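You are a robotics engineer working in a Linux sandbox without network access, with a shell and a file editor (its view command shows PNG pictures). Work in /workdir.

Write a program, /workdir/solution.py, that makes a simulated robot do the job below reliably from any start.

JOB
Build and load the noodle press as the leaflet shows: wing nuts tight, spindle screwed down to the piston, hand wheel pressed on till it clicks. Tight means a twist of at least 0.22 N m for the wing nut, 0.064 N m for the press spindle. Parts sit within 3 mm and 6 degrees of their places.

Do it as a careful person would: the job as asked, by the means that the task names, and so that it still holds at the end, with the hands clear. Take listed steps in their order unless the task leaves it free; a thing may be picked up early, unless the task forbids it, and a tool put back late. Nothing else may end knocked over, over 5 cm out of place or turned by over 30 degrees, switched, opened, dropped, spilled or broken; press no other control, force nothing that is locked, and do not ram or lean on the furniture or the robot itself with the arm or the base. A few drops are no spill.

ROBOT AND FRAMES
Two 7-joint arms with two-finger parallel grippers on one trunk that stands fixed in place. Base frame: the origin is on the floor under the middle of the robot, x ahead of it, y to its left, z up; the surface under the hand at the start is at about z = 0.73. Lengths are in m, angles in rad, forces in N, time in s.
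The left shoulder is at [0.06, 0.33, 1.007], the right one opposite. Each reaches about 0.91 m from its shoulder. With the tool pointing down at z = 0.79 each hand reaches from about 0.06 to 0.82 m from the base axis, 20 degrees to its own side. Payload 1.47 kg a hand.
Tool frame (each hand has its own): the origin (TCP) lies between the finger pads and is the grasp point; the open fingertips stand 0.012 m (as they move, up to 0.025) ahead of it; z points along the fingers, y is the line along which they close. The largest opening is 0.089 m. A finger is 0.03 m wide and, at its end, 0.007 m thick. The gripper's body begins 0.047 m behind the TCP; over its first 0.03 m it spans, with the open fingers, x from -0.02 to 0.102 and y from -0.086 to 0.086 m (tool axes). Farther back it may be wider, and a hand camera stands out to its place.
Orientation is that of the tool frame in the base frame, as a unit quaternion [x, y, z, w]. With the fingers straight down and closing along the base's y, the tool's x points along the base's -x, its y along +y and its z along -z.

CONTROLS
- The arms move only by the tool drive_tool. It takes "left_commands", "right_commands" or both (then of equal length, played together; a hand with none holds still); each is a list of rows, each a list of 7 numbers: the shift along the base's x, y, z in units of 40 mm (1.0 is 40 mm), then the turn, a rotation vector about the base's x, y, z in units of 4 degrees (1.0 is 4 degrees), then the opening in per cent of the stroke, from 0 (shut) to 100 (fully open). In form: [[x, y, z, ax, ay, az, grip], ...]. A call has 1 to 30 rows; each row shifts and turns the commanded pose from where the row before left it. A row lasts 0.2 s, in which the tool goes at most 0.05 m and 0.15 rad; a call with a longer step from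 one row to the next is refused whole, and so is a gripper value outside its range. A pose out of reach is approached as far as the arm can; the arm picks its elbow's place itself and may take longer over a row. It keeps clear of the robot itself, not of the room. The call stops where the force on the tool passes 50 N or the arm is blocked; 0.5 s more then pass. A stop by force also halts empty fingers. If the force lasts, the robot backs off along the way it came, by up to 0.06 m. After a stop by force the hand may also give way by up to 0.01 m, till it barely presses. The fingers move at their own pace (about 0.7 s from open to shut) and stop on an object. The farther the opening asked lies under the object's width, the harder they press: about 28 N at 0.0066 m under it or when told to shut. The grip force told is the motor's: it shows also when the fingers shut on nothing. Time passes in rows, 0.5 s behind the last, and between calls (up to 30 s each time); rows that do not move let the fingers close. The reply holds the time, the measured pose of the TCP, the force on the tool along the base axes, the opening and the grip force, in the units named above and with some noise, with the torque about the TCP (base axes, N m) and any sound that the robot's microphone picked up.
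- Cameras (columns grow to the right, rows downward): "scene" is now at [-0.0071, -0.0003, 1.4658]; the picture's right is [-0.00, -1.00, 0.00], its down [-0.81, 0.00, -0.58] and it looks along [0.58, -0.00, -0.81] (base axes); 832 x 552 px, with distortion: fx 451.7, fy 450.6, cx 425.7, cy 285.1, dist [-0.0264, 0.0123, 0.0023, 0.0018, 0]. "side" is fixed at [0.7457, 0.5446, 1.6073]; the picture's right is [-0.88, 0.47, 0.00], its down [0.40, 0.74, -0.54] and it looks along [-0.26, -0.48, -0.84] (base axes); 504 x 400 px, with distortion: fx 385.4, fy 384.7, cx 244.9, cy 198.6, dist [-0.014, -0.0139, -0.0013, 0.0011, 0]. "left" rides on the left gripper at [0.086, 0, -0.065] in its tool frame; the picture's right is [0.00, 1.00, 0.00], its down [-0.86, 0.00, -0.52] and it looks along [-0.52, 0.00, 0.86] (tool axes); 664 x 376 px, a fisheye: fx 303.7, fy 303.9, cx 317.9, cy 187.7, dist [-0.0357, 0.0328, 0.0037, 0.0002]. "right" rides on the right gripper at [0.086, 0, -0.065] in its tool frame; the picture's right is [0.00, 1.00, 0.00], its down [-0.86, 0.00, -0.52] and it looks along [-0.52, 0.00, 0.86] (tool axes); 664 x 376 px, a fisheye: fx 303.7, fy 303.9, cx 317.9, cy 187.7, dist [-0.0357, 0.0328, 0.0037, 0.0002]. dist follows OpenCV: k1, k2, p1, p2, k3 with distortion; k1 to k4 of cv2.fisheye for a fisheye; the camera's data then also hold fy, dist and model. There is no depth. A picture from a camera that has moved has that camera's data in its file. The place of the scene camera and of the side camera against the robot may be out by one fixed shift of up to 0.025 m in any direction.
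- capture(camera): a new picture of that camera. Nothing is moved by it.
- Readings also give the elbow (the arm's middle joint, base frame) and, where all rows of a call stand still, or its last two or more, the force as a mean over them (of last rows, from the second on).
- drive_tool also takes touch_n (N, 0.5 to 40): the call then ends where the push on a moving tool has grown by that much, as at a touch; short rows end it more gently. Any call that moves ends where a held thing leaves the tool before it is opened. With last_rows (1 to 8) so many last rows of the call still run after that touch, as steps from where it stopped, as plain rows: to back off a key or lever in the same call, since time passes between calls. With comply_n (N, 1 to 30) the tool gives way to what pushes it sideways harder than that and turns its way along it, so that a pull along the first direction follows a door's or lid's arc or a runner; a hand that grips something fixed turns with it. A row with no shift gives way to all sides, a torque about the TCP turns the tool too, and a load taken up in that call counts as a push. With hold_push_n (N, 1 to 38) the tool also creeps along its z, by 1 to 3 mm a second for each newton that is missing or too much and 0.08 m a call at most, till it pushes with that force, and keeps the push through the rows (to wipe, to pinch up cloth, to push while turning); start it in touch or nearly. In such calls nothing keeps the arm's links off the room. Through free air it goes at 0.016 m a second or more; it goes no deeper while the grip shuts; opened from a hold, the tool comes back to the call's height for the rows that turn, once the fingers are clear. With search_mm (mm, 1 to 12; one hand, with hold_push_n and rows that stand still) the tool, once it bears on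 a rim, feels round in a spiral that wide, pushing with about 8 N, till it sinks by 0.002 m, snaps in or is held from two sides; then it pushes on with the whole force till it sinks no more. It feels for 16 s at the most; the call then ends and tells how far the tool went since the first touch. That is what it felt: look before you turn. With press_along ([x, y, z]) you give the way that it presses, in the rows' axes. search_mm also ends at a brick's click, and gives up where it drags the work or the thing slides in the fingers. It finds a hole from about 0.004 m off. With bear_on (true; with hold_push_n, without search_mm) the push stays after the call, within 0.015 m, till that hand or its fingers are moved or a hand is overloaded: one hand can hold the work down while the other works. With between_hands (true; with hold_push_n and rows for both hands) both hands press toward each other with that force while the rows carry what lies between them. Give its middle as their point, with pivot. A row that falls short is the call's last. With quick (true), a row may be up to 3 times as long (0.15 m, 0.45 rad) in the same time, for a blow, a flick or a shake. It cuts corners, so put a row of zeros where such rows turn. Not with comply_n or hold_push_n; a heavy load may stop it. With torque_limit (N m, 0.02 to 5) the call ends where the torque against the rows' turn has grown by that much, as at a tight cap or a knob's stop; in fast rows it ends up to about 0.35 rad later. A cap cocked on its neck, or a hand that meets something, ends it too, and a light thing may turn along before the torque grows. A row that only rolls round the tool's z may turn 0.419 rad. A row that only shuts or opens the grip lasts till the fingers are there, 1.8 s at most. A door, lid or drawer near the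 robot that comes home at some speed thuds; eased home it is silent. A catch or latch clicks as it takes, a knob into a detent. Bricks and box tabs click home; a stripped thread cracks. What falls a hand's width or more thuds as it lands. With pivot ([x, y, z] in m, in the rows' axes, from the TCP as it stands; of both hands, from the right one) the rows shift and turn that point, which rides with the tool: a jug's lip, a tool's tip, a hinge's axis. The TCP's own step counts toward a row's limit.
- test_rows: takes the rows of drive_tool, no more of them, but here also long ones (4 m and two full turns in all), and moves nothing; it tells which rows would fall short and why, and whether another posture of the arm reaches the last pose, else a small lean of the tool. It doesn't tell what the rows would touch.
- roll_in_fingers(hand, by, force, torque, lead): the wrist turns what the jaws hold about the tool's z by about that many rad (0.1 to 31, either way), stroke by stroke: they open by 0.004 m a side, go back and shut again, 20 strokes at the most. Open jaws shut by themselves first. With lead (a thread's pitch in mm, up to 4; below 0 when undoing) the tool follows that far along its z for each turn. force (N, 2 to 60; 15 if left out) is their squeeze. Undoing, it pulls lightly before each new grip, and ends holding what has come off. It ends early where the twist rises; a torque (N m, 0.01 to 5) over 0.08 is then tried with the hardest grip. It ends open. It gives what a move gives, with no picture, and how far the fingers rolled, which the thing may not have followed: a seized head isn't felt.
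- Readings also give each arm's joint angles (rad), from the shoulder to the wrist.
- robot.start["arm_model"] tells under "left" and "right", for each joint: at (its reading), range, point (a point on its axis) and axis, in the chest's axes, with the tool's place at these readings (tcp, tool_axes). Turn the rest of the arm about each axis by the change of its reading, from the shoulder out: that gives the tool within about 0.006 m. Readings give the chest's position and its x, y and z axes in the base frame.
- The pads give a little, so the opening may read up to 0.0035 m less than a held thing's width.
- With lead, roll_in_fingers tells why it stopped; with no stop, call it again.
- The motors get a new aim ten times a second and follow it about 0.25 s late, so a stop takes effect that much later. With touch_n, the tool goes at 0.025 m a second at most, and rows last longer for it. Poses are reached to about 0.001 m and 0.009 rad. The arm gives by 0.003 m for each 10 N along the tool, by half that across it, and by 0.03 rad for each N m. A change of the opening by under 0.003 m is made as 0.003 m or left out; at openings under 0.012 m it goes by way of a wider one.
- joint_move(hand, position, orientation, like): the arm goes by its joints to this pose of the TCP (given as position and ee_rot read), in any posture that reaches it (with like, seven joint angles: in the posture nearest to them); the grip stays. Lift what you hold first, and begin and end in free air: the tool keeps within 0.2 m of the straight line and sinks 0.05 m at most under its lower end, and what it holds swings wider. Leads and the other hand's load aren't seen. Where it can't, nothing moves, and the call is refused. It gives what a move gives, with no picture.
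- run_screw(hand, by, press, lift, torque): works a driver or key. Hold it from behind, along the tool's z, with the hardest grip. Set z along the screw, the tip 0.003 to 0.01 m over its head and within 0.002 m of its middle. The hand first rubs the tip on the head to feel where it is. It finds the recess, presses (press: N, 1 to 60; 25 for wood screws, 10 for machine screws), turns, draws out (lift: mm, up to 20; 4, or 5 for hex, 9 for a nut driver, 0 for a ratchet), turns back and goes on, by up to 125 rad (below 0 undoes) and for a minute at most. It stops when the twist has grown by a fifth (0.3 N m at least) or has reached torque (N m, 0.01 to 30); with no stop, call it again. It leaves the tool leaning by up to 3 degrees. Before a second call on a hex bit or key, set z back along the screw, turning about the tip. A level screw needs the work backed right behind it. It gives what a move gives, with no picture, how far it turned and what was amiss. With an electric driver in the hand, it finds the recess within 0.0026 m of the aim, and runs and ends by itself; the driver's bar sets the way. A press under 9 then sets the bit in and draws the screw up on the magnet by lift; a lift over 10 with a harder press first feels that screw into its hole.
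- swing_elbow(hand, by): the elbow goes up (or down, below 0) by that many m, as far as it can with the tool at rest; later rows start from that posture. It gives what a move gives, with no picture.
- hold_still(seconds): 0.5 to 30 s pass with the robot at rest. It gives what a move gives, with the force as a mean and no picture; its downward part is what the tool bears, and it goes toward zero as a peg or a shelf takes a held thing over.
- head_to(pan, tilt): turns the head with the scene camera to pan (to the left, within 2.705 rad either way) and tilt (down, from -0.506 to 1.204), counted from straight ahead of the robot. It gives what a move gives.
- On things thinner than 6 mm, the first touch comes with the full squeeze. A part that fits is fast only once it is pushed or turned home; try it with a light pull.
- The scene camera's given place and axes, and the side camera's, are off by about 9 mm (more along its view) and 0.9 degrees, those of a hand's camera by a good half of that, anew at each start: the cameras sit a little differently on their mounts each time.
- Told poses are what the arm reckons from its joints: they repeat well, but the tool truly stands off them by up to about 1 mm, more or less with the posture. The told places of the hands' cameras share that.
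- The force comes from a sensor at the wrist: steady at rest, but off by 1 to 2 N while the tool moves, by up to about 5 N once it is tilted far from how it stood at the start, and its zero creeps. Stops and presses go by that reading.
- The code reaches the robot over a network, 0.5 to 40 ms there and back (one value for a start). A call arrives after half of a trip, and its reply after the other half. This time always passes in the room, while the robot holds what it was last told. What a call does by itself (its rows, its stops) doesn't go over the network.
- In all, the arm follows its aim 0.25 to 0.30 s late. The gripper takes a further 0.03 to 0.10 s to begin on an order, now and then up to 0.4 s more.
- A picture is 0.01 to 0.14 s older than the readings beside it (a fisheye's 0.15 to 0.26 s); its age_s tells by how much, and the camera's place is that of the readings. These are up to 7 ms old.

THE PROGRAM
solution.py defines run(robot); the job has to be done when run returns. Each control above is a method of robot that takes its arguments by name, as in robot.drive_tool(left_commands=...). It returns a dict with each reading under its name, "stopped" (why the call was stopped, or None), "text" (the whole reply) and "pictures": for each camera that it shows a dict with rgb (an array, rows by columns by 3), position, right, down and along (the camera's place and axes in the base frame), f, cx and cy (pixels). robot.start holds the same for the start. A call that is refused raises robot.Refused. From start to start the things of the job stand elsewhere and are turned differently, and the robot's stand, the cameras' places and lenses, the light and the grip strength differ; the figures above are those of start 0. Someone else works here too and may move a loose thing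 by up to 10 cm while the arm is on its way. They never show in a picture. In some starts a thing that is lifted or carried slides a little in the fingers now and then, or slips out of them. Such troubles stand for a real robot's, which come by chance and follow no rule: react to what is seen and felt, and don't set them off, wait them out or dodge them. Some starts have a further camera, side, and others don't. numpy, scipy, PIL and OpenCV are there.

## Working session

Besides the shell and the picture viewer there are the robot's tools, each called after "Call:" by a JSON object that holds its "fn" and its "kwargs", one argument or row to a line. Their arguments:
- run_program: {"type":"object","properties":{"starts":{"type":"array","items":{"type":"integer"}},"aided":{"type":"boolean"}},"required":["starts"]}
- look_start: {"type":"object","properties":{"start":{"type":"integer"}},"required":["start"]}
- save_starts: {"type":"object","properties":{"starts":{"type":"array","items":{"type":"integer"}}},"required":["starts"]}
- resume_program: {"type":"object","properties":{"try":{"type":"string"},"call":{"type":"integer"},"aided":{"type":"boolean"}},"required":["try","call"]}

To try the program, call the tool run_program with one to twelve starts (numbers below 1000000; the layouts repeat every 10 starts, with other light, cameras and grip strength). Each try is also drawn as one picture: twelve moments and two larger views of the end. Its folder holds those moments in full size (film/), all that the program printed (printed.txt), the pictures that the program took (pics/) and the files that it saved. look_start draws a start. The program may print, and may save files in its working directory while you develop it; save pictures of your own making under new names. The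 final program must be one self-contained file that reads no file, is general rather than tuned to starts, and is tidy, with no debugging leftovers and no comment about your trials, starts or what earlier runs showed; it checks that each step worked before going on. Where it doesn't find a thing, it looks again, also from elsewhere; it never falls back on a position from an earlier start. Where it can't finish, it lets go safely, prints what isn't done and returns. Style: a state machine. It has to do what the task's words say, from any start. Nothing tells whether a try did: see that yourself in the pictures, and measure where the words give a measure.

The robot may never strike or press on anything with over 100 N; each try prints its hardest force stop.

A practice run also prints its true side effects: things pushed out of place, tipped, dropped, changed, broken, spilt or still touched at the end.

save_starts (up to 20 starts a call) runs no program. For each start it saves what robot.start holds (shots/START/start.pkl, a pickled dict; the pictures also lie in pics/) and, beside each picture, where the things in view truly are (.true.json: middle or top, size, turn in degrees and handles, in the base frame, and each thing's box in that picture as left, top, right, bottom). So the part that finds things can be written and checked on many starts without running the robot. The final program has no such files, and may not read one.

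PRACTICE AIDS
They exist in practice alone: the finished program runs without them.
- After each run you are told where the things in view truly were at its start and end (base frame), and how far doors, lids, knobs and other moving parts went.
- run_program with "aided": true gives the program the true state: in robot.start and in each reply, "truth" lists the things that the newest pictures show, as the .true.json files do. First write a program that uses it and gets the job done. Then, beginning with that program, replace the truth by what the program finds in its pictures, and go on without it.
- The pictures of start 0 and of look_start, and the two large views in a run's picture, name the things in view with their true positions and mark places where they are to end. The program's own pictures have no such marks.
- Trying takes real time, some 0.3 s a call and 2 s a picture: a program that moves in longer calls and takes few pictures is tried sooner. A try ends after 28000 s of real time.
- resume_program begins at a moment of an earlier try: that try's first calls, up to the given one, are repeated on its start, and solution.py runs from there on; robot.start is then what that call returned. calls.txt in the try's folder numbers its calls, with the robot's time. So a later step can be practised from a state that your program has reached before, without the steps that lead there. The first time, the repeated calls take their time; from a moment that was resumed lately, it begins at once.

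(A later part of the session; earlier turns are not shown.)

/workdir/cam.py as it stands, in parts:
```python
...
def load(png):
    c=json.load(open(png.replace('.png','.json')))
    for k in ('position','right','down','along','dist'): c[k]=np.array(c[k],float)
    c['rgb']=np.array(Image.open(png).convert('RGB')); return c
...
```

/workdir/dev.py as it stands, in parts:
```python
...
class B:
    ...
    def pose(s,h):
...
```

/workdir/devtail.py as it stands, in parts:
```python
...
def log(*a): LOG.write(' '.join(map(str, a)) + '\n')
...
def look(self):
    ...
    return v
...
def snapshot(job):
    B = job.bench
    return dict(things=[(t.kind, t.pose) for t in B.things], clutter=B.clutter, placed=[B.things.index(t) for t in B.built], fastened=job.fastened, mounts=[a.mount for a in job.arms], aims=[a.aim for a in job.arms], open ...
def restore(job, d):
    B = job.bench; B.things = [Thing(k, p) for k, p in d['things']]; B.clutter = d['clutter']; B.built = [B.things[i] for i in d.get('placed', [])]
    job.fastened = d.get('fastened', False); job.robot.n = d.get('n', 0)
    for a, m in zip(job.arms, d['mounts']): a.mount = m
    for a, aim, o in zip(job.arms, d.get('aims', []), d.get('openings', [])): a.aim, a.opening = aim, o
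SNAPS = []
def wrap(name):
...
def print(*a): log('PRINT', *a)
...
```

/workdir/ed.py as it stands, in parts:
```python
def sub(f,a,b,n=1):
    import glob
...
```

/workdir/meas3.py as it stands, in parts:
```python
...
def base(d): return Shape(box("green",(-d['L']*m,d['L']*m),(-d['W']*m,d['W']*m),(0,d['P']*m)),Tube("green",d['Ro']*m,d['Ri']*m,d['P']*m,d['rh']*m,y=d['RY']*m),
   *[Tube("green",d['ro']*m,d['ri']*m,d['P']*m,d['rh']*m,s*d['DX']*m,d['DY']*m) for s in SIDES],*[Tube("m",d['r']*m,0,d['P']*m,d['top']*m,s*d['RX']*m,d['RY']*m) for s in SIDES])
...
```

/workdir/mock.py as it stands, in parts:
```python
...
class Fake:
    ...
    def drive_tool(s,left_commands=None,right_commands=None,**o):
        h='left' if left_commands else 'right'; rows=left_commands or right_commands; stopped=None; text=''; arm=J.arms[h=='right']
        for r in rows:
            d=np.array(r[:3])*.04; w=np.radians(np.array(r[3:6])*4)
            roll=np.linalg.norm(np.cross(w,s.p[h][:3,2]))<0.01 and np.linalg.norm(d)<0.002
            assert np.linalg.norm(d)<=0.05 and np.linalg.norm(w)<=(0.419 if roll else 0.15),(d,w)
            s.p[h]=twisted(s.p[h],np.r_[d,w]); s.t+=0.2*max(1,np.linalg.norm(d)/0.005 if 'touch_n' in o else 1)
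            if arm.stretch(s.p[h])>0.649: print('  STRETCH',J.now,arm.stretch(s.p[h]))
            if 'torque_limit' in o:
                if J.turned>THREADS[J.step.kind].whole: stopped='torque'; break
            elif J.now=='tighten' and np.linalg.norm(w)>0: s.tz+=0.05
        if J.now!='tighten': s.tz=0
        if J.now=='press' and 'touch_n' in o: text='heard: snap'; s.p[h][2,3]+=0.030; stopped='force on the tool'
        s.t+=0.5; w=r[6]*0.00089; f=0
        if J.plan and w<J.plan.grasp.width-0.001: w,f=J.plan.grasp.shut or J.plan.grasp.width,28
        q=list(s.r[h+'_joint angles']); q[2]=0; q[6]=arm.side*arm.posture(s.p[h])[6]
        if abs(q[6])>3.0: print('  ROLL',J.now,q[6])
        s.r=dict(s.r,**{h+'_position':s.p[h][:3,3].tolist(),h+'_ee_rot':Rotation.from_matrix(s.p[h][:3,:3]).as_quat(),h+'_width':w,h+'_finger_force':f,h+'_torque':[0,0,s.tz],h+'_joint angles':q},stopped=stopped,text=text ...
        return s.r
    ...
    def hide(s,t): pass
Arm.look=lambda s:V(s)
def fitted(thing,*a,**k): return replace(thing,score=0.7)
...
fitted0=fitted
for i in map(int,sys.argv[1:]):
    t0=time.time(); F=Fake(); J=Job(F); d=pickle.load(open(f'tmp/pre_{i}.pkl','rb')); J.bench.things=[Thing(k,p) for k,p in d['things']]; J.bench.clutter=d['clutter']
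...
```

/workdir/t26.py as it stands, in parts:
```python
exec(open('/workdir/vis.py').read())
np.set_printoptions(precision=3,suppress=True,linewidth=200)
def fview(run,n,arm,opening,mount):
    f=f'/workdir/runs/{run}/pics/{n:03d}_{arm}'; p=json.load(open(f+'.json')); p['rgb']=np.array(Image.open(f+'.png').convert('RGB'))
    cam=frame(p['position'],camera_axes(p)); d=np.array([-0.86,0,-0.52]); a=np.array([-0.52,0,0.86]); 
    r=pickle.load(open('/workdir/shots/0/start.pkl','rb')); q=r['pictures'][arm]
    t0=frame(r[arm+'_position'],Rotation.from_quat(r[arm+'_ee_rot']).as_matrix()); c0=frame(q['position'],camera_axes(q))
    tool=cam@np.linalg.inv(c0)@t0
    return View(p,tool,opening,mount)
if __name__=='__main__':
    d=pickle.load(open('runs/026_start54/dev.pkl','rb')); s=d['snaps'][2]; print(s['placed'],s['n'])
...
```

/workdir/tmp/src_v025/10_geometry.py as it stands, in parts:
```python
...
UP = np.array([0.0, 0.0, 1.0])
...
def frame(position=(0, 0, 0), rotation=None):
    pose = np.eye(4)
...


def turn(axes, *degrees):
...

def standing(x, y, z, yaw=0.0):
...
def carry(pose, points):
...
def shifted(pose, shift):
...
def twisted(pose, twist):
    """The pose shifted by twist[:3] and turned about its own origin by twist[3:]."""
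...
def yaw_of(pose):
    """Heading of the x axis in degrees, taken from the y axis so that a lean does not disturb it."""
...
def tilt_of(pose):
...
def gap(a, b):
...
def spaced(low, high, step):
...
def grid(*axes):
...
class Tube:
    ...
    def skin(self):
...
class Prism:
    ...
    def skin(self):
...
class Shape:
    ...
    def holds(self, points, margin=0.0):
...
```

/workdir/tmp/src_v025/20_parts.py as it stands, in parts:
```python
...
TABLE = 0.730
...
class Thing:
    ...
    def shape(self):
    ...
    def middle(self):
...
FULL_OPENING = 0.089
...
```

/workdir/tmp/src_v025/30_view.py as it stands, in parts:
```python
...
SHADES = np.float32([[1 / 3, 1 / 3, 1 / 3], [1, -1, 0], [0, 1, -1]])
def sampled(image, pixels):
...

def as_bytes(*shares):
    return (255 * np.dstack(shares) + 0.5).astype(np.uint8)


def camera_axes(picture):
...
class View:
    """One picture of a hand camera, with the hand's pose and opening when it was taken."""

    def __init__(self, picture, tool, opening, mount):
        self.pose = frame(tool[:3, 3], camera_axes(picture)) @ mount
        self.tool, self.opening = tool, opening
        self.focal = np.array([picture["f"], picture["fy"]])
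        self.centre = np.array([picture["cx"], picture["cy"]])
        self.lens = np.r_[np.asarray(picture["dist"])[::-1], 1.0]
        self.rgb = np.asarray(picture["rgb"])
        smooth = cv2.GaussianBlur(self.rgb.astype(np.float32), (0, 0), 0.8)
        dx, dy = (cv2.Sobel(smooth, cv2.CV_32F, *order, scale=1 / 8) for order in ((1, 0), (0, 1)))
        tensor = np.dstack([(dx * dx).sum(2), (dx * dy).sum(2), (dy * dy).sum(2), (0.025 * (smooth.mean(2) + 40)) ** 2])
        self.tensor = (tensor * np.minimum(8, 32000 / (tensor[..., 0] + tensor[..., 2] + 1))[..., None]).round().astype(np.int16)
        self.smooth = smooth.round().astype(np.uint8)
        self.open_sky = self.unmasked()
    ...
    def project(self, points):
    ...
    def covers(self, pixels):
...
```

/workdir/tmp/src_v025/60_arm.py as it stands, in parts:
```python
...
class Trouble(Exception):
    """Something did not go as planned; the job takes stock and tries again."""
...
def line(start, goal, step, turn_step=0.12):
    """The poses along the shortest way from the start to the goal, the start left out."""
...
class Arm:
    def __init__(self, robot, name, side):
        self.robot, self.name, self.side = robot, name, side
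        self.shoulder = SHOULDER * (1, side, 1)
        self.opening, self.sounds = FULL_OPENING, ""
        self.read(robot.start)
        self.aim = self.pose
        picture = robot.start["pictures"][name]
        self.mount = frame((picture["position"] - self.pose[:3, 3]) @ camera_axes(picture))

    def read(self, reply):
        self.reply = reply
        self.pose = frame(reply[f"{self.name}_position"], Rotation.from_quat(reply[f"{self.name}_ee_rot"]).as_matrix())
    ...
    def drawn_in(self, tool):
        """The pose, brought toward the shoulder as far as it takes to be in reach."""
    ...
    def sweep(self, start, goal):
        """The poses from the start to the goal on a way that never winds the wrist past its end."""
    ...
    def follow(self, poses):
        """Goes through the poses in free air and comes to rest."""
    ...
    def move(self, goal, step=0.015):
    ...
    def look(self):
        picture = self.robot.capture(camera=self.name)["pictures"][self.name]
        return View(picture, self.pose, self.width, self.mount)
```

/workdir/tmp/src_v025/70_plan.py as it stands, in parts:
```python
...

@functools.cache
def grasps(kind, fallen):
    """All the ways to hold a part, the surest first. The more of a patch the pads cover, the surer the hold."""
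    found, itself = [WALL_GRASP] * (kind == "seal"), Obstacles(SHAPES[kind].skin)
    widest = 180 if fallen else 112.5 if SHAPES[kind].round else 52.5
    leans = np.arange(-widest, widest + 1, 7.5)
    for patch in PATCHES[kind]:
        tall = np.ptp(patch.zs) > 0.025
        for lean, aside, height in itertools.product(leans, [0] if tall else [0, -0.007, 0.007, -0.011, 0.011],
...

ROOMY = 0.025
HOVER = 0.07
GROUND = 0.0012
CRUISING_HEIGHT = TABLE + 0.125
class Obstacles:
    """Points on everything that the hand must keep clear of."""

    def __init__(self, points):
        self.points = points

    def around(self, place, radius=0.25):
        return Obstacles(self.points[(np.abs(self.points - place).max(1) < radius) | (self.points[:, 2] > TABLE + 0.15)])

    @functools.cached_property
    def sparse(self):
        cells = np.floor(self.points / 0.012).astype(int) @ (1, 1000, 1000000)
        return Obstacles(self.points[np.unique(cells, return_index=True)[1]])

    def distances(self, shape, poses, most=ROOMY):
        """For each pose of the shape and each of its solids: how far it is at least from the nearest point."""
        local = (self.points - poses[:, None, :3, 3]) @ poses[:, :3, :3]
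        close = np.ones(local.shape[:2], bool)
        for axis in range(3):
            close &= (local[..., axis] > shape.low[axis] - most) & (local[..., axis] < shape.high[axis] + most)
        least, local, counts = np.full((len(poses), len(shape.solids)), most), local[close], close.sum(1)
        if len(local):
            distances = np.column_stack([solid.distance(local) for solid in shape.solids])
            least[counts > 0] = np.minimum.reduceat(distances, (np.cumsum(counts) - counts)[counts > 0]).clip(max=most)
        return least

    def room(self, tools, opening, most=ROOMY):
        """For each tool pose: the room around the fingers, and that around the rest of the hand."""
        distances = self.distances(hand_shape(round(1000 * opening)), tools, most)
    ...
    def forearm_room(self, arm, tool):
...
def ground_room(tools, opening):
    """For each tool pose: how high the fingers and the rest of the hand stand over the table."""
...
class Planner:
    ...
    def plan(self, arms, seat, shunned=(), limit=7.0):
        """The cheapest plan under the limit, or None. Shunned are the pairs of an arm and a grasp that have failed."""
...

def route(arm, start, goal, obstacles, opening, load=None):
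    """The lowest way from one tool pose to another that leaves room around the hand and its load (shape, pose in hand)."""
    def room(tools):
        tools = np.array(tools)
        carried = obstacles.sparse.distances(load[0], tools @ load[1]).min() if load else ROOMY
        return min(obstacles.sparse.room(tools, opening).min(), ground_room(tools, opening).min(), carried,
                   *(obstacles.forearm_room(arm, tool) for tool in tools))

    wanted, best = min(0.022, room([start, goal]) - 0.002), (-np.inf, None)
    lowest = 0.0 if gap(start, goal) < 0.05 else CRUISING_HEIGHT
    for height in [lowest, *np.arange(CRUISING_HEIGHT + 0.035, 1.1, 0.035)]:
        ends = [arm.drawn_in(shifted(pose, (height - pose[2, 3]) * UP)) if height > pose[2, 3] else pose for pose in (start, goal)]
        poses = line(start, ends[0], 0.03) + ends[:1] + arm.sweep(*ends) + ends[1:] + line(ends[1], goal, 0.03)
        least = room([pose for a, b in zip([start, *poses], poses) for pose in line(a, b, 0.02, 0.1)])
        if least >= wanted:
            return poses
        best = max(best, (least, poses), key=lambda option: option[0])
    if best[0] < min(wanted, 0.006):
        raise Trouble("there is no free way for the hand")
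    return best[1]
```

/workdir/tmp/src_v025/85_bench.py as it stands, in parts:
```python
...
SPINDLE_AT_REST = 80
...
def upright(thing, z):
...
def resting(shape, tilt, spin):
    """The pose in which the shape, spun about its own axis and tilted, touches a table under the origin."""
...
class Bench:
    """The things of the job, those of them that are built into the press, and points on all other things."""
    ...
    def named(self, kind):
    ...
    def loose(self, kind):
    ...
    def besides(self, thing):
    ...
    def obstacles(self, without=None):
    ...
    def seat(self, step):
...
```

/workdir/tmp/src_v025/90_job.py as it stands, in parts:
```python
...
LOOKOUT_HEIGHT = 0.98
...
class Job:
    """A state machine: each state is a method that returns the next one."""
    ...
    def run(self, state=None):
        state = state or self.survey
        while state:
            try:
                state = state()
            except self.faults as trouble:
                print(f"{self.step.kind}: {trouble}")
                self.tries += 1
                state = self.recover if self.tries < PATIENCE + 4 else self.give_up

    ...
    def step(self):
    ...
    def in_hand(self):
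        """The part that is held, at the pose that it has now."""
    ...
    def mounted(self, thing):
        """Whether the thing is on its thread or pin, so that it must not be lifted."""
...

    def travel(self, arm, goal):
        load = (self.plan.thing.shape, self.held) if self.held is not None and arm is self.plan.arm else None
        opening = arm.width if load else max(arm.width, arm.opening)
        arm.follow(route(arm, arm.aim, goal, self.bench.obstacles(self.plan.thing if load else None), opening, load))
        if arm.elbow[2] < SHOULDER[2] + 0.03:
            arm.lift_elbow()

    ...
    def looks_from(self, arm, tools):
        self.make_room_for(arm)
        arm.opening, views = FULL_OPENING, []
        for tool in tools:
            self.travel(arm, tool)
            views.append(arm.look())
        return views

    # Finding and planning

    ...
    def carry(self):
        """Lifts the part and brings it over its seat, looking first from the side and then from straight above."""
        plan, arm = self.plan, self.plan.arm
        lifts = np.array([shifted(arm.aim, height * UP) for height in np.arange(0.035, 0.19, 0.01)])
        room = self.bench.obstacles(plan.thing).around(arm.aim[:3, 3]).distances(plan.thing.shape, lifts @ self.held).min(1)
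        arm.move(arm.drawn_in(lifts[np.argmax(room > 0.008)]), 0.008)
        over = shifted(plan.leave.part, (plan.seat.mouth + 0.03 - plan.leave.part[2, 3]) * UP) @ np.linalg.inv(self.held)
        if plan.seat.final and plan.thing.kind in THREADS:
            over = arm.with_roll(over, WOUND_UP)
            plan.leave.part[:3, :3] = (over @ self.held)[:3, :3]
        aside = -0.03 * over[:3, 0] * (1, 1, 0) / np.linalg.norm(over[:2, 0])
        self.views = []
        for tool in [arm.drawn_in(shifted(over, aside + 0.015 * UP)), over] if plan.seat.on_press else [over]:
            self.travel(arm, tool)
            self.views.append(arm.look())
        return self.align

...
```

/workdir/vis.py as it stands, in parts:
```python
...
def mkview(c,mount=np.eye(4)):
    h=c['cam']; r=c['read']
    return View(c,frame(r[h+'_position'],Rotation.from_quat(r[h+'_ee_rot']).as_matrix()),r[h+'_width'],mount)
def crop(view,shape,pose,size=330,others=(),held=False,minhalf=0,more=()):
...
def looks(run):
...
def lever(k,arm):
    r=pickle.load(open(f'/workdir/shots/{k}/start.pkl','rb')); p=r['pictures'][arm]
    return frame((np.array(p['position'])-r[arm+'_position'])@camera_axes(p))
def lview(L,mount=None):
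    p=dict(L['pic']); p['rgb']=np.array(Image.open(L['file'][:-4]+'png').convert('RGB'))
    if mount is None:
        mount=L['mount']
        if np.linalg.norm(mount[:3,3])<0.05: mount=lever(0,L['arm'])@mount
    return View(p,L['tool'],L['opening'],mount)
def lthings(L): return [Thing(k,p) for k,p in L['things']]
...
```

```bash
cd /workdir && grep -aho "stopped in row [0-9]* ([a-z]* hand): .\{0,45\}" runs/02[0-4]_*/log.txt | sed 's/stopped in row [0-9]* ([a-z]* hand): //; s/[0-9.]\+/N/g' | sort | uniq -c | sort -rn | head; export OMP_NUM_THREADS=1 OPENBLAS_NUM_THREADS=1; cat > t27.py <<'EOF'
# table colour in the start pictures
exec(open('/workdir/vis.py').read())
np.set_printoptions(precision=2,suppress=True,linewidth=200)
rows=[]
fs=sorted(glob.glob('shots/*/pics/000_left.json'))+sorted(glob.glob('runs/02[0145]_start*/pics/000_left.json'))
for f in fs:
  for arm in ('left','right'):
    g=f.replace('left',arm); p=json.load(open(g)); p['rgb']=np.array(Image.open(g[:-4]+'png').convert('RGB'))
    cam=frame(p['position'],camera_axes(p))
    r=pickle.load(open('/workdir/shots/0/start.pkl','rb')); q=r['pictures'][arm]
    t0=frame(r[arm+'_position'],Rotation.from_quat(r[arm+'_ee_rot']).as_matrix()); c0=frame(q['position'],camera_axes(q))
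    tool=cam@np.linalg.inv(c0)@t0
    v=View(p,tool,0.089,frame((p['position']-tool[:3,3])@camera_axes(p)))
    px=v.project(grid(spaced(0.25,0.78,0.008),spaced(-0.4,0.45,0.008),[TABLE])); c=sampled(v.smooth,px[v.covers(px)])
    m=np.median(c,0); t=np.log((c+8)/(m+8))@SHADES.T
    rows.append((m[0]/m[2],g.split('/')[1],arm,m,v.table,len(c),((abs(t[:,1])<0.04)&(abs(t[:,2])<0.08)).mean().round(2),np.percentile(t,[10,90],axis=0).T.ravel()))
rows.sort(key=lambda r:r[0])
for r in rows[:14]+rows[-6:]: print(round(r[0],2),*r[1:])
print(len(rows),min(r[6] for r in rows),min(r[3].min() for r in rows),max(r[3].max() for r in rows))
EOF
python3 t27.py
```

```text
    220 the force on the tool changed by as muc
    167 the force on the tool changed by as mu
     65 the force on the tool changed by as much
     41 the torque grew by the amount asked; th
     18 the held thing left the tool; the commanded p
     18 the force on the tool changed by as mu heard:
     14 the torque grew by the amount asked; t
      5 the torque grew by the amount asked; the
      5 the held thing left the tool; the comma
      3 the held thing left the tool; the comman
1.04 025_start56 left [147. 157. 142.] [120. 117.  97.] 5896 0.72 [-0.82  0.16 -0.12  0.07 -0.12  0.07]
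1.27 8 left [181. 174. 143.] [186. 180. 148.] 6715 0.77 [-0.73  0.18 -0.1   0.03 -0.13  0.05]
1.27 1001 right [127. 120. 100.] [132. 126. 104.] 6166 0.73 [-0.79  0.19 -0.12  0.06 -0.12  0.06]
1.28 0 right [164. 157. 128.] [173. 164. 132.] 6274 0.72 [-0.83  0.21 -0.1   0.1  -0.11  0.11]
1.29 025_start53 left [180. 169. 139.] [187. 175. 144.] 6029 0.71 [-0.75  0.23 -0.27  0.05 -0.12  0.07]
1.31 1005 right [132. 125. 101.] [136. 130. 105.] 6353 0.72 [-0.7   0.16 -0.24  0.03 -0.15  0.04]
1.33 1017 right [162. 149. 122.] [178. 161. 127.] 4039 0.62 [-0.78  0.22 -0.31  0.11 -0.11  0.09]
1.34 1001 left [138. 129. 103.] [142. 134. 106.] 5323 0.71 [-0.79  0.16 -0.2   0.03 -0.14  0.05]
1.34 1008 left [165. 153. 123.] [170. 157. 126.] 6019 0.74 [-0.7   0.17 -0.11  0.04 -0.15  0.04]
1.35 0 left [140. 132. 104.] [146. 137. 107.] 6384 0.74 [-0.81  0.19 -0.1   0.07 -0.13  0.07]
1.35 8 right [172. 159. 127.] [177. 164. 130.] 6626 0.72 [-0.76  0.17 -0.1   0.07 -0.14  0.05]
1.36 1011 left [164. 153. 121.] [170. 159. 125.] 6009 0.74 [-0.8   0.17 -0.11  0.03 -0.13  0.05]
1.36 2 right [137. 127. 101.] [143. 132. 105.] 5312 0.69 [-0.78  0.19 -0.18  0.11 -0.14  0.06]
1.36 021_start31 right [148. 138. 109.] [153. 143. 113.] 6419 0.74 [-0.79  0.18 -0.1   0.05 -0.13  0.05]
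1.68 021_start30 left [151. 125.  90.] [156. 130.  93.] 6274 0.72 [-0.79  0.15 -0.11  0.06 -0.15  0.06]
1.7 024_start45 left [148. 122.  87.] [153. 127.  91.] 5936 0.7 [-0.71  0.19 -0.24  0.04 -0.15  0.05]
1.71 025_start58 right [125. 107.  73.] [129. 110.  76.] 5676 0.69 [-0.77  0.16 -0.11  0.08 -0.14  0.08]
1.74 024_start44 right [171. 138.  98.] [174. 141. 100.] 6408 0.72 [-0.72  0.15 -0.1   0.09 -0.14  0.08]
1.8 025_start58 left [173. 143.  96.] [178. 147.  98.] 6767 0.77 [-0.78  0.16 -0.09  0.03 -0.13  0.05]
1.89 13 right [155. 123.  82.] [161. 128.  86.] 5966 0.7 [-0.88  0.2  -0.28  0.08 -0.13  0.06]
140 0.6 73.0 196.0
```

```bash
cd /workdir && export OMP_NUM_THREADS=1 OPENBLAS_NUM_THREADS=1; cat > t28.py <<'EOF'
exec(open('/workdir/vis.py').read())
np.set_printoptions(precision=2,suppress=True,linewidth=200)
P=grid(spaced(0.25,0.78,0.008),spaced(-0.4,0.45,0.008),[TABLE])
for run in sys.argv[1:]:
  Ls=list(looks(run).values())
  for arm in ('left','right'):
    out=[]
    for L in [L for L in Ls if L['arm']==arm]:
        v=lview(L); px=v.project(P); c=sampled(v.smooth,px[v.covers(px)])
        if not out: ref=np.median(c,0)
        t=np.log((c+8)/(ref+8))@SHADES.T; ok=(abs(t[:,1])<0.07)&(abs(t[:,2])<0.11)&(t[:,0]>-0.7)
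        out.append([*np.median(t[ok],0),ok.sum(),*(np.log((v.table+8)/(ref+8))@SHADES.T)])
    out=np.array(out); print(run,arm,ref,len(out),'new',out[:,:4].min(0),out[:,:4].max(0),'old',out[:,4:].min(0),out[:,4:].max(0))
EOF
python3 t28.py 026_start56 024_start44 024_start45 024_start47
```

```text
026_start56 left [145. 155. 138.] 32 new [ -0.    -0.01  -0.04 755.  ] [   0.17    0.     -0.01 5080.  ] old [-0.52  0.04  0.04] [-0.09  0.21  0.23]
026_start56 right [181. 165. 135.] 26 new [ -0.12  -0.    -0.01 803.  ] [   0.16    0.      0.01 5153.  ] old [-0.16 -0.   -0.  ] [0.15 0.01 0.03]
024_start44 left [162. 140. 102.] 61 new [ -0.05  -0.02  -0.05 147.  ] [   0.25    0.     -0.   5179.  ] old [-0.07 -0.02 -0.05] [0.25 0.01 0.02]
024_start44 right [187. 151. 107.] 98 new [ -0.16  -0.02  -0.05 130.  ] [   0.24    0.01    0.01 4942.  ] old [-0.38 -0.02 -0.08] [0.26 0.03 0.01]
024_start45 left [148. 122.  87.] 90 new [-0.19 -0.03 -0.07 55.  ] [   0.31   -0.     -0.   4547.  ] old [-0.2  -0.14 -0.2 ] [0.23 0.01 0.  ]
024_start45 right [138. 123.  93.] 67 new [ -0.07  -0.02  -0.04 303.  ] [   0.18   -0.01    0.   5092.  ] old [-0.08 -0.03 -0.03] [0.17 0.   0.01]
024_start47 left [177. 162. 126.] 109 new [ -0.15  -0.02  -0.07 135.  ] [   0.28    0.     -0.   4748.  ] old [-0.23 -0.02 -0.07] [0.28 0.01 0.01]
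024_start47 right [167. 152. 118.] 67 new [-0.34 -0.01 -0.04 60.  ] [   0.23    0.02    0.02 4567.  ] old [-0.44 -0.01 -0.04] [0.21 0.09 0.05]
```

```bash
cd /workdir && cat > /tmp/e1.py <<'EOF'
from ed import sub
sub('30', '''def as_bytes(''', '''def tint_against(colours, reference):
    """For each colour: its brightness, red over green and green over blue, as logarithms against the reference's."""
    return np.log((colours + np.float32(8)) / np.float32(reference + 8)) @ SHADES.T


def as_bytes(''')
sub('30', '''    """One picture of a hand camera, with the hand's pose and opening when it was taken."""

    def __init__(self, picture, tool, opening, mount):
        self.pose = frame(tool[:3, 3], camera_axes(picture)) @ mount
        self.tool, self.opening = tool, opening
''', '''    """One picture of a hand camera, with the hand's pose and opening when it was taken.
    Wood is the colour in which this camera shows the table."""

    def __init__(self, picture, tool, opening, mount, wood=None):
        self.pose = frame(tool[:3, 3], camera_axes(picture)) @ mount
        self.tool, self.opening, self.wood = tool, opening, wood
''')
sub('30', '''    @functools.cached_property
    def table(self):
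        """The colour of the bare table in this picture."""
        pixels = self.project(grid(spaced(0.25, 0.78, 0.008), spaced(-0.4, 0.45, 0.008), [TABLE]))
        colours = sampled(self.smooth, pixels[self.covers(pixels)])
        wooden = (colours[:, 0] > 1.1 * colours[:, 2]) & (colours[:, 0] > 0.9 * colours[:, 1]) & (colours[:, 1] > 60)
        return np.median(colours[wooden], 0) if wooden.sum() > 50 else np.array([165.0, 148.0, 115.0])

    def tint(self, colours):
        """For each colour: its brightness, red over green and green over blue, as logarithms against the table's."""
        return np.log((colours + np.float32(8)) / np.float32(self.table + 8)) @ SHADES.T
''', '''    def colours_over_table(self):
        pixels = self.project(grid(spaced(0.25, 0.78, 0.008), spaced(-0.4, 0.45, 0.008), [TABLE]))
        return sampled(self.smooth, pixels)[self.covers(pixels)]

    @functools.cached_property
    def table(self):
        """The colour of the bare table in this picture."""
        colours = self.colours_over_table()
        wooden = (np.abs(tint_against(colours, self.wood)) < (0.7, 0.07, 0.11)).all(1)
        return np.median(colours[wooden], 0) if wooden.sum() > 50 else self.wood

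    def tint(self, colours):
        return tint_against(colours, self.table)
''')
sub('60', '''@ camera_axes(picture))

    def read''', '''@ camera_axes(picture))
        self.wood = np.median(View(picture, self.pose, self.width, self.mount).colours_over_table(), 0)

    def read''')
sub('60', 'return View(picture, self.pose, self.width, self.mount)\n', 'return View(picture, self.pose, self.width, self.mount, self.wood)\n')

s=open('/workdir/src/70_plan.py').read()
i=s.index('def route(')
s=s[:i]+'''def clearance(arm, obstacles, opening, load=None):
    """A function that gives the least room around the forearm, the hand and its load (shape, pose in hand) along tool poses."""
    def room(*way):
        tools = np.array([way[0], *(pose for a, b in zip(way, way[1:]) for pose in line(a, b, 0.02, 0.1))])
        carried = obstacles.sparse.distances(load[0], tools @ load[1]).min() if load else ROOMY
        return min(obstacles.sparse.room(tools, opening).min(), ground_room(tools, opening).min(), carried,
                   *(obstacles.forearm_room(arm, tool) for tool in tools))

    return room


def route(arm, goal, room, lowest):
    """The lowest way to the goal that leaves room. Only its rise and its descent may be as tight as its ends are."""
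    start, ways = arm.aim, []
    first, last = (min(0.022, room(end) - 0.002) for end in (start, goal))
    direct = max(min(first, last), 0.002)
    for height in [0.0] * (gap(start, goal) < 0.05) + list(np.arange(lowest, 1.1, 0.035)):
        ends = [arm.drawn_in(shifted(end, (height - end[2, 3]) * UP)) if height > end[2, 3] else end for end in (start, goal)]
        rise, across, descent = line(start, ends[0], 0.03), [ends[0], *arm.sweep(*ends)], [ends[1], *line(ends[1], goal, 0.03)]
        rooms = np.array([room(start, *rise), room(*across), room(*descent)])
        lack = ((first, 0.022 if height else direct, last) - rooms).max()
        if (rooms >= np.minimum((first, direct, max(last, 0)), 0.006)).all():
            ways.append((lack, rise + across + descent))
            if lack <= 0:
                break
    if not ways:
        raise Trouble("there is no free way for the hand")
    return min(ways, key=lambda way: way[0])[1]


'''
open('/workdir/src/70_plan.py','w').write(s)

sub('90', '''    def travel(self, arm, goal):
        load = (self.plan.thing.shape, self.held) if self.held is not None and arm is self.plan.arm else None
        opening = arm.width if load else max(arm.width, arm.opening)
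        arm.follow(route(arm, arm.aim, goal, self.bench.obstacles(self.plan.thing if load else None), opening, load))
''', '''    def room_for(self, arm):
        if self.held is not None and arm is self.plan.arm:
            return clearance(arm, self.bench.obstacles(self.plan.thing), arm.width, (self.plan.thing.shape, self.held))
        return clearance(arm, self.bench.obstacles(), max(arm.width, arm.opening))

    def travel(self, arm, goal):
        """While it is not known where the press stands, the way leads high over it."""
        arm.follow(route(arm, goal, self.room_for(arm), CRUISING_HEIGHT if self.bench.loose("base") else LOOKOUT_HEIGHT - 0.005))
''')
sub('90', '''        arm.opening, views = FULL_OPENING, []
        for tool in tools:
            self.travel(arm, tool)
            views.append(arm.look())
        return views
''', '''        arm.opening, views = FULL_OPENING, []
        room = self.room_for(arm)
        for tool in filter(lambda tool: room(tool) > SAFE, tools):
            self.travel(arm, tool)
            views.append(arm.look())
        return views
''')
sub('90', '''        aside = -0.03 * over[:3, 0] * (1, 1, 0) / np.linalg.norm(over[:2, 0])
        self.views = []
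        for tool in [arm.drawn_in(shifted(over, aside + 0.015 * UP)), over] if plan.seat.on_press else [over]:
''', '''        back, room = -0.03 * over[:3, 0] * (1, 1, 0) / np.linalg.norm(over[:2, 0]), self.room_for(arm)
        asides = (arm.drawn_in(shifted(over, carry(turn("z", yaw), back) + height * UP))
                  for height in (0.015, 0.06, 0.12) for yaw in (0, 40, -40, 80, -80) if plan.seat.on_press)
        self.views = []
        for tool in [*itertools.islice(filter(lambda tool: room(tool) > SAFE, asides), 1), over]:
''')
sub('90', '''        room = self.bench.obstacles(plan.thing).around(arm.aim[:3, 3]).distances(plan.thing.shape, lifts @ self.held).min(1)
        arm.move(arm.drawn_in(lifts[np.argmax(room > 0.008)]), 0.008)
''', '''        free = self.bench.obstacles(plan.thing).around(arm.aim[:3, 3]).distances(plan.thing.shape, lifts @ self.held).min(1)
        arm.move(arm.drawn_in(lifts[np.argmax(free > 0.008)]), 0.008)
''')
sub('70', 'ROOMY = 0.025\n', 'ROOMY, SAFE = 0.025, 0.012\n')
sub('90', '''                self.tries += 1
                state = self.recover if''', '''                for base in self.bench.loose("base"):
                    base.missing = "passed its limit" in str(trouble)
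                self.tries += 1
                state = self.recover if''')
EOF
PYTHONPATH=$PYTHONPATH:/workdir python3 /tmp/e1.py
python3 - <<'EOF'
s=open('/workdir/devtail.py').read()
s=s.replace("mounts=[a.mount for a in job.arms],","mounts=[a.mount for a in job.arms], woods=[a.wood for a in job.arms],")
s=s.replace("    for a, m in zip(job.arms, d['mounts']): a.mount = m\n","    for a, m in zip(job.arms, d['mounts']): a.mount = m\n    for a, m in zip(job.arms, d.get('woods', [])): a.wood = m\n")
open('/workdir/devtail.py','w').write(s)
s=open('/workdir/vis.py').read()
s=s.replace("    return View(p,L['tool'],L['opening'],mount)","    return View(p,L['tool'],L['opening'],mount,wood_of(L['file'].rsplit('/',1)[0],L['arm']))")
s=s.replace("def lview(",'''@functools.cache
def wood_of(folder,arm):
    g=f'{folder}/000_{arm}'; p=json.load(open(g+'.json')); p['rgb']=np.array(Image.open(g+'.png').convert('RGB'))
    r=pickle.load(open('/workdir/shots/0/start.pkl','rb')); q=r['pictures'][arm]
    t0=frame(r[arm+'_position'],Rotation.from_quat(r[arm+'_ee_rot']).as_matrix()); c0=frame(q['position'],camera_axes(q))
    tool=frame(p['position'],camera_axes(p))@np.linalg.inv(c0)@t0
    return np.median(View(p,tool,0.089,frame((p['position']-tool[:3,3])@camera_axes(p))).colours_over_table(),0)
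def lview(''')
open('/workdir/vis.py','w').write(s)
EOF
export OMP_NUM_THREADS=1 OPENBLAS_NUM_THREADS=1; rm tmp/tints_*; python3 t25.py 026_start56 026_start54 $(cd runs; ls -d 021_start3[0-7]) & python3 t25.py $(cd runs; ls -d 024_start4[0-9]); wait; python3 - <<'EOF'
import pickle,numpy as np,glob,collections
np.set_printoptions(precision=2,suppress=True)
R=[r for f in glob.glob('/workdir/tmp/tints_*.pkl') for r in pickle.load(open(f,'rb'))]
K=collections.defaultdict(list)
for r in R: K[r[1]].append([r[2],r[3],*r[4]])
for k,v in K.items(): v=np.array(v); print(f'{k:13}',len(v),'min',v.min(0),'med',np.median(v,0),'max',v.max(0))
for r in R:
    if r[0]=='026_start56': print(r[0],r[1],round(r[2],2),round(r[3],2),r[4],r[5])
EOF
```

```text
base          20 min [ 0.53  0.93 -0.92 -0.33 -0.16] med [ 0.59  0.98 -0.85 -0.31 -0.15] max [ 0.64  1.   -0.83 -0.29 -0.14]
stand         20 min [ 0.5   0.77 -0.55  0.12  0.1 ] med [ 0.56  0.87 -0.46  0.12  0.12] max [ 0.63  0.93 -0.4   0.13  0.14]
yoke          20 min [ 0.55  0.89 -0.27 -0.1  -0.23] med [ 0.63  0.95 -0.21 -0.1  -0.22] max [ 0.67  0.98 -0.14 -0.09 -0.2 ]
bridge        20 min [ 0.5   0.87 -0.27 -0.1  -0.23] med [ 0.63  0.96 -0.23 -0.1  -0.22] max [ 0.68  0.98 -0.18 -0.09 -0.2 ]
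bowl          20 min [ 0.6   0.94 -0.34 -0.12 -0.36] med [ 0.66  0.99 -0.29 -0.11 -0.33] max [ 0.71  1.   -0.23 -0.1  -0.31]
brass die     20 min [ 0.5   0.7  -1.04  0.11  0.45] med [ 0.54  0.89 -0.79  0.13  0.56] max [ 0.59  0.93 -0.52  0.15  0.64]
copper die    20 min [ 0.5   0.79 -1.06  0.43  0.16] med [ 0.54  0.96 -0.86  0.47  0.2 ] max [ 0.58  1.   -0.68  0.51  0.25]
black die     20 min [ 0.46  0.9  -1.35 -0.11 -0.27] med [ 0.53  0.98 -1.2  -0.09 -0.25] max [ 0.59  1.   -0.96 -0.08 -0.23]
wheel         20 min [ 0.52  0.84 -0.85  0.64 -0.15] med [ 0.54  0.94 -0.78  0.73 -0.13] max [ 0.58  0.97 -0.7   0.78 -0.12]
seal          20 min [ 0.55  0.55 -0.81  0.49  0.  ] med [ 0.59  0.61 -0.67  0.53  0.02] max [ 0.63  0.72 -0.62  0.57  0.04]
barrel        20 min [ 0.54  0.78 -0.78  0.15  0.45] med [ 0.58  0.86 -0.73  0.17  0.5 ] max [ 0.63  0.93 -0.68  0.21  0.67]
long pillar   40 min [ 0.66  0.73 -0.76  0.19  0.08] med [ 0.76  0.91 -0.65  0.21  0.12] max [ 0.81  0.98 -0.53  0.24  0.16]
short pillar  40 min [ 0.64  0.79 -0.81  0.19  0.08] med [ 0.73  0.9  -0.69  0.21  0.11] max [ 0.81  0.99 -0.57  0.24  0.17]
piston        20 min [ 0.65  0.63 -0.68  0.17  0.07] med [ 0.69  0.95 -0.6   0.22  0.11] max [ 0.76  1.   -0.53  0.25  0.15]
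dough         20 min [ 0.49  0.66 -0.12 -0.08 -0.17] med [ 0.55  0.86  0.04 -0.06 -0.14] max [ 0.6   0.97  0.19 -0.04 -0.13]
wing nut      40 min [ 0.39  0.56 -0.73  0.08  0.42] med [ 0.49  0.81 -0.62  0.12  0.49] max [ 0.56  0.94 -0.39  0.14  0.55]
spindle       19 min [ 0.32  0.46 -0.49 -0.08 -0.19] med [ 0.39  0.75 -0.36 -0.05 -0.13] max [ 0.44  0.97 -0.23 -0.03 -0.1 ]
sieve         20 min [ 0.47  0.97 -0.77  0.07  0.15] med [ 0.55  0.99 -0.7   0.08  0.16] max [ 0.6   1.   -0.65  0.09  0.18]
026_start56 base 0.54 0.95 [-0.83 -0.3  -0.14] [157.5 161.  146. ]
026_start56 stand 0.54 0.82 [-0.47  0.12  0.14] [178.5 162.  132.5]
026_start56 yoke 0.55 0.89 [-0.14 -0.1  -0.2 ] [157.5 161.  146. ]
026_start56 bridge 0.5 0.87 [-0.2 -0.1 -0.2] [157.5 161.  146. ]
026_start56 bowl 0.62 0.99 [-0.27 -0.11 -0.31] [158.5 163.  146. ]
026_start56 brass die 0.53 0.86 [-0.59  0.11  0.53] [183.  167.5 140.5]
026_start56 copper die 0.54 0.79 [-0.7   0.43  0.17] [180.  167.5 140. ]
026_start56 black die 0.51 0.98 [-1.14 -0.09 -0.25] [180.  167.5 140. ]
026_start56 wheel 0.54 0.92 [-0.73  0.68 -0.12] [190. 173. 140.]
026_start56 seal 0.55 0.58 [-0.67  0.52  0.03] [173.5 160.5 139.5]
026_start56 barrel 0.56 0.86 [-0.71  0.15  0.49] [153.5 164.5 149. ]
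026_start56 long pillar 0.7 0.88 [-0.7   0.2   0.11] [159.5 164.5 144. ]
026_start56 long pillar 0.67 0.95 [-0.7   0.22  0.14] [152.5 161.  143.5]
026_start56 short pillar 0.67 0.93 [-0.68  0.21  0.12] [159.5 164.5 144. ]
026_start56 short pillar 0.69 0.83 [-0.69  0.19  0.11] [154.5 164.5 146.5]
026_start56 piston 0.66 0.98 [-0.6   0.23  0.13] [152.5 161.  143.5]
026_start56 dough 0.49 0.85 [ 0.04 -0.06 -0.14] [154.5 161.  143.5]
026_start56 wing nut 0.47 0.87 [-0.63  0.12  0.52] [178.5 162.5 132. ]
026_start56 wing nut 0.47 0.83 [-0.67  0.12  0.49] [180.   167.5  143.75]
026_start56 spindle 0.41 0.46 [-0.46 -0.03 -0.1 ] [178.5 162.  132.5]
026_start56 sieve 0.58 0.98 [-0.71  0.07  0.16] [153.5 164.5 149. ]
```

```bash
cd /workdir && cat > fuzz.py <<'EOF'
# fuzz.py seeds... : random layouts and troubles against the kinematic stand-in, with a collision monitor
src=open('/workdir/mock.py').read().split("for i in map(int")[0]
exec(src)
import collections,builtins
G=None; TRUE={}; P=float(__import__('os').environ.get('P',0.07))
def free_at(t,others,margin):
    s=t.skin[::5]
    if not(0.26<s[:,0].min() and s[:,0].max()<0.93 and -0.44<s[:,1].min() and s[:,1].max()<0.5): return False
    pts=np.vstack([o.skin[::3] for o in others]+[J.bench.clutter[::5]])
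    return cKDTree(pts[:,:2]).query(s[:,:2])[0].min()>margin and not any(o.holds(s).any() for o in others)
def displace(t,margin,lying=False,centre=None,far=0.1):
    for _ in range(200):
        c=(t.middle if centre is None else centre)[:2]+far*np.sqrt(G.random())*np.array([np.cos(a:=G.uniform(0,7)),np.sin(a)])
        if t.kind=='spindle': r=resting(t.shape,SPINDLE_AT_REST,0)
        elif lying and t.kind in('short pillar','long pillar','barrel','dough','piston','sieve'): r=resting(t.shape,90,0)
        elif lying and t.kind=='wing nut': r=resting(t.shape,G.choice([90,180]),0)
        elif lying and 'die' in t.kind: r=resting(t.shape,G.choice([0,77,180]),0)
        else: r=resting(t.shape,0,0)
        yaw=G.uniform(0,360) if t.shape.round or t.kind=='wing nut' or lying else yaw_of(t.pose)+G.uniform(-15,15)
        n=replace(t,pose=standing(*c,TABLE,yaw)@r)
        if free_at(n,J.bench.besides(t),margin): return n.pose
    return None
def take_stock(B,views,area):
    for t in B.things:
        if t in TRUE: t.pose=TRUE.pop(t)
        elif J.plan and t is J.plan.thing and t not in B.built and not J.plan.seat.on_press:
            tilt=tilt_of(t.pose); c=t.middle
            if t.kind!='spindle' and 1<tilt<40: t.pose=upright(t,TABLE)
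            else: t.pose=shifted(t.pose,(TABLE-t.skin[:,2].min())*UP)
        t.missing=False
Bench.take_stock=take_stock
def survey(s): s.now='survey'; take_stock(s.bench,0,0); return s.choose
Job.survey=survey
def inject(name):
    f=getattr(Job,name)
    def g(s):
        t=s.plan.thing
        if name=='take' and G.random()<P and not s.mounted(t) and t.pose[2,3]<TABLE+0.03:
            p=displace(t,0.012)
            if p is not None: TRUE[t]=p; raise Trouble('moved')
        if name=='align' and G.random()<P:
            p=displace(t,0.004,G.random()<0.7,s.in_hand.middle,0.15)
            if p is not None: TRUE[t]=p; F.lost=True; raise Trouble('slipped')
        if name=='insert' and G.random()<P/2 and s.plan.seat.on_press and not s.plan.grasp.by_wall: raise Trouble('no entry')
        if name=='take': F.lost=False
        return f(s)
    setattr(Job,name,g)
for n in('take','align','insert'): inject(n)
class Watched(Fake):
    lost=False
    def drive_tool(s,left_commands=None,right_commands=None,**o):
        h='left' if left_commands else 'right'; arm=J.arms[h=='right']; p=s.p[h]; w0=s.r[h+'_width']; ps=[]
        r=Fake.drive_tool(s,left_commands,right_commands,**o)
        if s.lost: r[h+'_width']=(left_commands or right_commands)[-1][6]*0.00089; r[h+'_finger_force']=0
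        for row in left_commands or right_commands: p=twisted(p,np.r_[np.array(row[:3])*.04,np.radians(np.array(row[3:6])*4)]); ps.append(p)
        if 'torque_limit' in o or J.now in('press','wipe','tighten'): return r
        ps=np.array(ps[::-2]); mine=J.plan and J.plan.thing; holding=J.held is not None and J.plan.arm is arm
        touchy=holding or J.now in('take','release','screw','recover')
        for t in J.bench.things:
            if (t is mine and touchy) or np.linalg.norm(ps[:,:3,3]-t.middle,axis=1).min()>t.shape.radius+0.22: continue
            if J.now in('insert','loosen') and J.plan.grasp.by_wall and t.kind=='brass die': continue
            O=Obstacles(t.skin); rm=O.room(ps,max(w0,r[h+'_width']) if np.abs(ps[0]-ps[-1]).max()<1e-6 else r[h+'_width'],0.01).min()
            if rm<0.0005: HITS[J.now,J.step.kind,'hand',t.kind]=min(round(rm*1e3,1),HITS.get((J.now,J.step.kind,'hand',t.kind),9))
            if holding and J.now=='carry' and s.carrying:
                rm=O.distances(mine.shape,ps@J.held,0.01).min()
                if rm<0.002: HITS[J.now,J.step.kind,'load',t.kind]=min(round(rm*1e3,1),HITS.get((J.now,J.step.kind,'load',t.kind),9))
        return r
_travel=Job.travel
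def travel(s,arm,goal):
    F.carrying=True
    try: _travel(s,arm,goal)
    finally: F.carrying=False
Job.travel=travel
MSG=[]
def print(*a,**k): MSG.append(' '.join(map(str,a)))
def setup(seed):
    global F,J,G,HITS
    G=np.random.default_rng(seed); TRUE.clear(); MSG.clear(); HITS={}
    F=Watched(); F.carrying=False; J=Job(F); J.now=''; d=pickle.load(open(f'tmp/pre_{seed%10}.pkl','rb')); B=J.bench; B.things=[Thing(k,p) for k,p in d['things']]; B.clutter=d['clutter']
    if seed>=10:
        fixed=[t for t in B.things if t.kind in('yoke','bridge','stand','leaflet','seal')]; base=B.named('base'); sp=B.named('spindle')
        if sp.middle[2]>TABLE+0.018: fixed.append(sp)
        for _ in range(200):
            n=replace(base,pose=standing(G.uniform(.43,.58),G.uniform(-.12,.1),TABLE,90*G.integers(4)+G.uniform(-10,10)))
            if free_at(n,fixed,0.025): base.pose=n.pose; break
        for t in B.things:
            if t not in fixed and t is not base:
                for far in(0.1,0.2,0.4):
                    p=displace(t,0.022,far=far)
                    if p is not None: t.pose=p; break
if __name__=='__main__':
  for seed in map(int,sys.argv[1:]):
    t0=time.time(); setup(seed)
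    try: J.run(J.choose)
    except Exception: traceback.print_exc()
    odd=collections.Counter(m for m in MSG if not m.endswith(('moved','slipped','no entry')))
    builtins.print(seed,'built',len(J.bench.built),'sim',round(F.t),'cpu',round(time.time()-t0),'events',len(MSG)-sum(odd.values()),{k[:70]:v for k,v in odd.items()} or '',HITS or '',flush=True)
EOF
sed -i 's/Arm.look=lambda s:V(s)/Arm.look=lambda s:V(s)/' mock.py; export OMP_NUM_THREADS=1 OPENBLAS_NUM_THREADS=1; (P=0 timeout 560 python3 fuzz.py 0 1 2 3 4 > tmp/m1.txt 2>&1 & P=0 timeout 560 python3 fuzz.py 5 6 7 8 9 > tmp/m2.txt 2>&1; wait); cat tmp/m1.txt tmp/m2.txt
```

```text
0 built 19 sim 1082 cpu 51 events 0  {('release', 'sieve', 'hand', 'bowl'): np.float64(-1.1), ('take', 'seal', 'hand', 'stand'): np.float64(-2.6), ('insert', 'seal', 'hand', 'yoke'): np.float64(-2.7)}
1 built 19 sim 1104 cpu 57 events 0  {('release', 'sieve', 'hand', 'bowl'): np.float64(-1.3), ('take', 'seal', 'hand', 'stand'): np.float64(-2.6)}
2 built 19 sim 1077 cpu 43 events 0  {('release', 'sieve', 'hand', 'bowl'): np.float64(-1.2), ('take', 'seal', 'hand', 'stand'): np.float64(-2.6)}
3 built 19 sim 1131 cpu 25 events 0  {('insert', 'sieve', 'hand', 'bowl'): np.float64(0.5), ('release', 'sieve', 'hand', 'bowl'): np.float64(-1.2), ('take', 'seal', 'hand', 'stand'): np.float64(-2.6)}
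4 built 19 sim 1057 cpu 42 events 0  {('release', 'sieve', 'hand', 'bowl'): np.float64(-1.2), ('take', 'seal', 'hand', 'stand'): np.float64(-2.6)}
5 built 19 sim 1071 cpu 50 events 0  {('release', 'sieve', 'hand', 'bowl'): np.float64(-1.2)}
6 built 19 sim 1113 cpu 56 events 0  {('release', 'sieve', 'hand', 'bowl'): np.float64(-1.3), ('take', 'seal', 'hand', 'stand'): np.float64(-2.6)}
7 built 19 sim 1141 cpu 44 events 0  {('release', 'sieve', 'hand', 'bowl'): np.float64(-1.3), ('take', 'seal', 'hand', 'stand'): np.float64(-2.6)}
8 built 19 sim 1127 cpu 52 events 0  {('insert', 'sieve', 'hand', 'bowl'): np.float64(0.5), ('release', 'sieve', 'hand', 'bowl'): np.float64(-1.2), ('take', 'seal', 'hand', 'stand'): np.float64(-2.6)}
9 built 19 sim 1055 cpu 43 events 0  {('take', 'seal', 'hand', 'stand'): np.float64(-2.6)}
```

```bash
cd /workdir && python3 - <<'EOF'
s=open('fuzz.py').read()
s=s.replace("if rm<0.0005: HITS[J.now,J.step.kind,'hand',t.kind]=min(round(rm*1e3,1)","if rm<(-0.003 if J.now in('insert','release') or (J.now,J.step.kind)==('take','seal') else 0.0005): HITS[J.now,J.step.kind,'hand',t.kind]=min(round(float(rm)*1e3,1)")
s=s.replace("min(round(rm*1e3,1)","min(round(float(rm)*1e3,1)")
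open('fuzz.py','w').write(s)
EOF
export OMP_NUM_THREADS=1 OPENBLAS_NUM_THREADS=1; (python3 fuzz.py $(seq 10 24) > tmp/m1.txt 2>&1 & python3 fuzz.py $(seq 25 39) > tmp/m2.txt 2>&1; wait); cat tmp/m1.txt tmp/m2.txt
```

```text
Still running in the background as job /tmp/bash_jobs.1000/4967ae869c4e (pid 29444).
```

```bash
cd /workdir; cat tmp/m1.txt tmp/m2.txt | cut -c1-420
```

```text
10 built 19 sim 1149 cpu 60 events 1  
11 built 19 sim 1201 cpu 59 events 4  
12 built 4 sim 235 cpu 14 events 2 {'short pillar: no grasp reaches the part': 5, 'Not done: short pillar, short pillar, yoke, brass die, seal, barrel, d': 1} 
13 built 19 sim 1305 cpu 45 events 2  
14 built 19 sim 1380 cpu 55 events 7  
15 built 19 sim 1287 cpu 53 events 4  
16 built 19 sim 1475 cpu 78 events 8  
17 built 19 sim 1323 cpu 54 events 6  
18 built 19 sim 1332 cpu 56 events 4  
19 built 19 sim 1222 cpu 52 events 2  
20 built 19 sim 1264 cpu 65 events 3  
21 built 19 sim 1302 cpu 50 events 6  
22 built 19 sim 1375 cpu 50 events 6  
23 built 19 sim 1247 cpu 33 events 3  
24 built 19 sim 1171 cpu 50 events 3  
25 built 19 sim 1322 cpu 55 events 4  
26 built 19 sim 1290 cpu 69 events 4  
27 built 16 sim 912 cpu 51 events 4 {'wing nut: no grasp reaches the part': 6, 'Not done: wing nut, spindle, wheel': 1} 
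28 built 12 sim 635 cpu 53 events 5 {'long pillar: no grasp reaches the part': 5, 'Not done: long pillar, long pillar, bridge, wing nut, wing nut, spindl': 1} 
29 built 19 sim 1193 cpu 52 events 3  
30 built 19 sim 1338 cpu 52 events 6  
31 built 8 sim 567 cpu 36 events 4 {'seal: no grasp reaches the part': 5, 'Not done: seal, barrel, dough, piston, long pillar, long pillar, bridg': 1} 
32 built 19 sim 1394 cpu 66 events 6  
33 built 13 sim 776 cpu 63 events 5 {'long pillar: no grasp reaches the part': 5, 'Not done: long pillar, bridge, wing nut, wing nut, spindle, wheel': 1} 
34 built 19 sim 1452 cpu 53 events 7  
35 built 19 sim 1195 cpu 49 events 3  
36 built 19 sim 1288 cpu 64 events 4  
37 built 16 sim 940 cpu 57 events 4 {'wing nut: no grasp reaches the part': 6, 'Not done: wing nut, spindle, wheel': 1} 
38 built 16 sim 1078 cpu 65 events 7 {'wing nut: no grasp reaches the part': 5, 'Not done: wing nut, spindle, wheel': 1} 
39 built 19 sim 1402 cpu 66 events 5  
```

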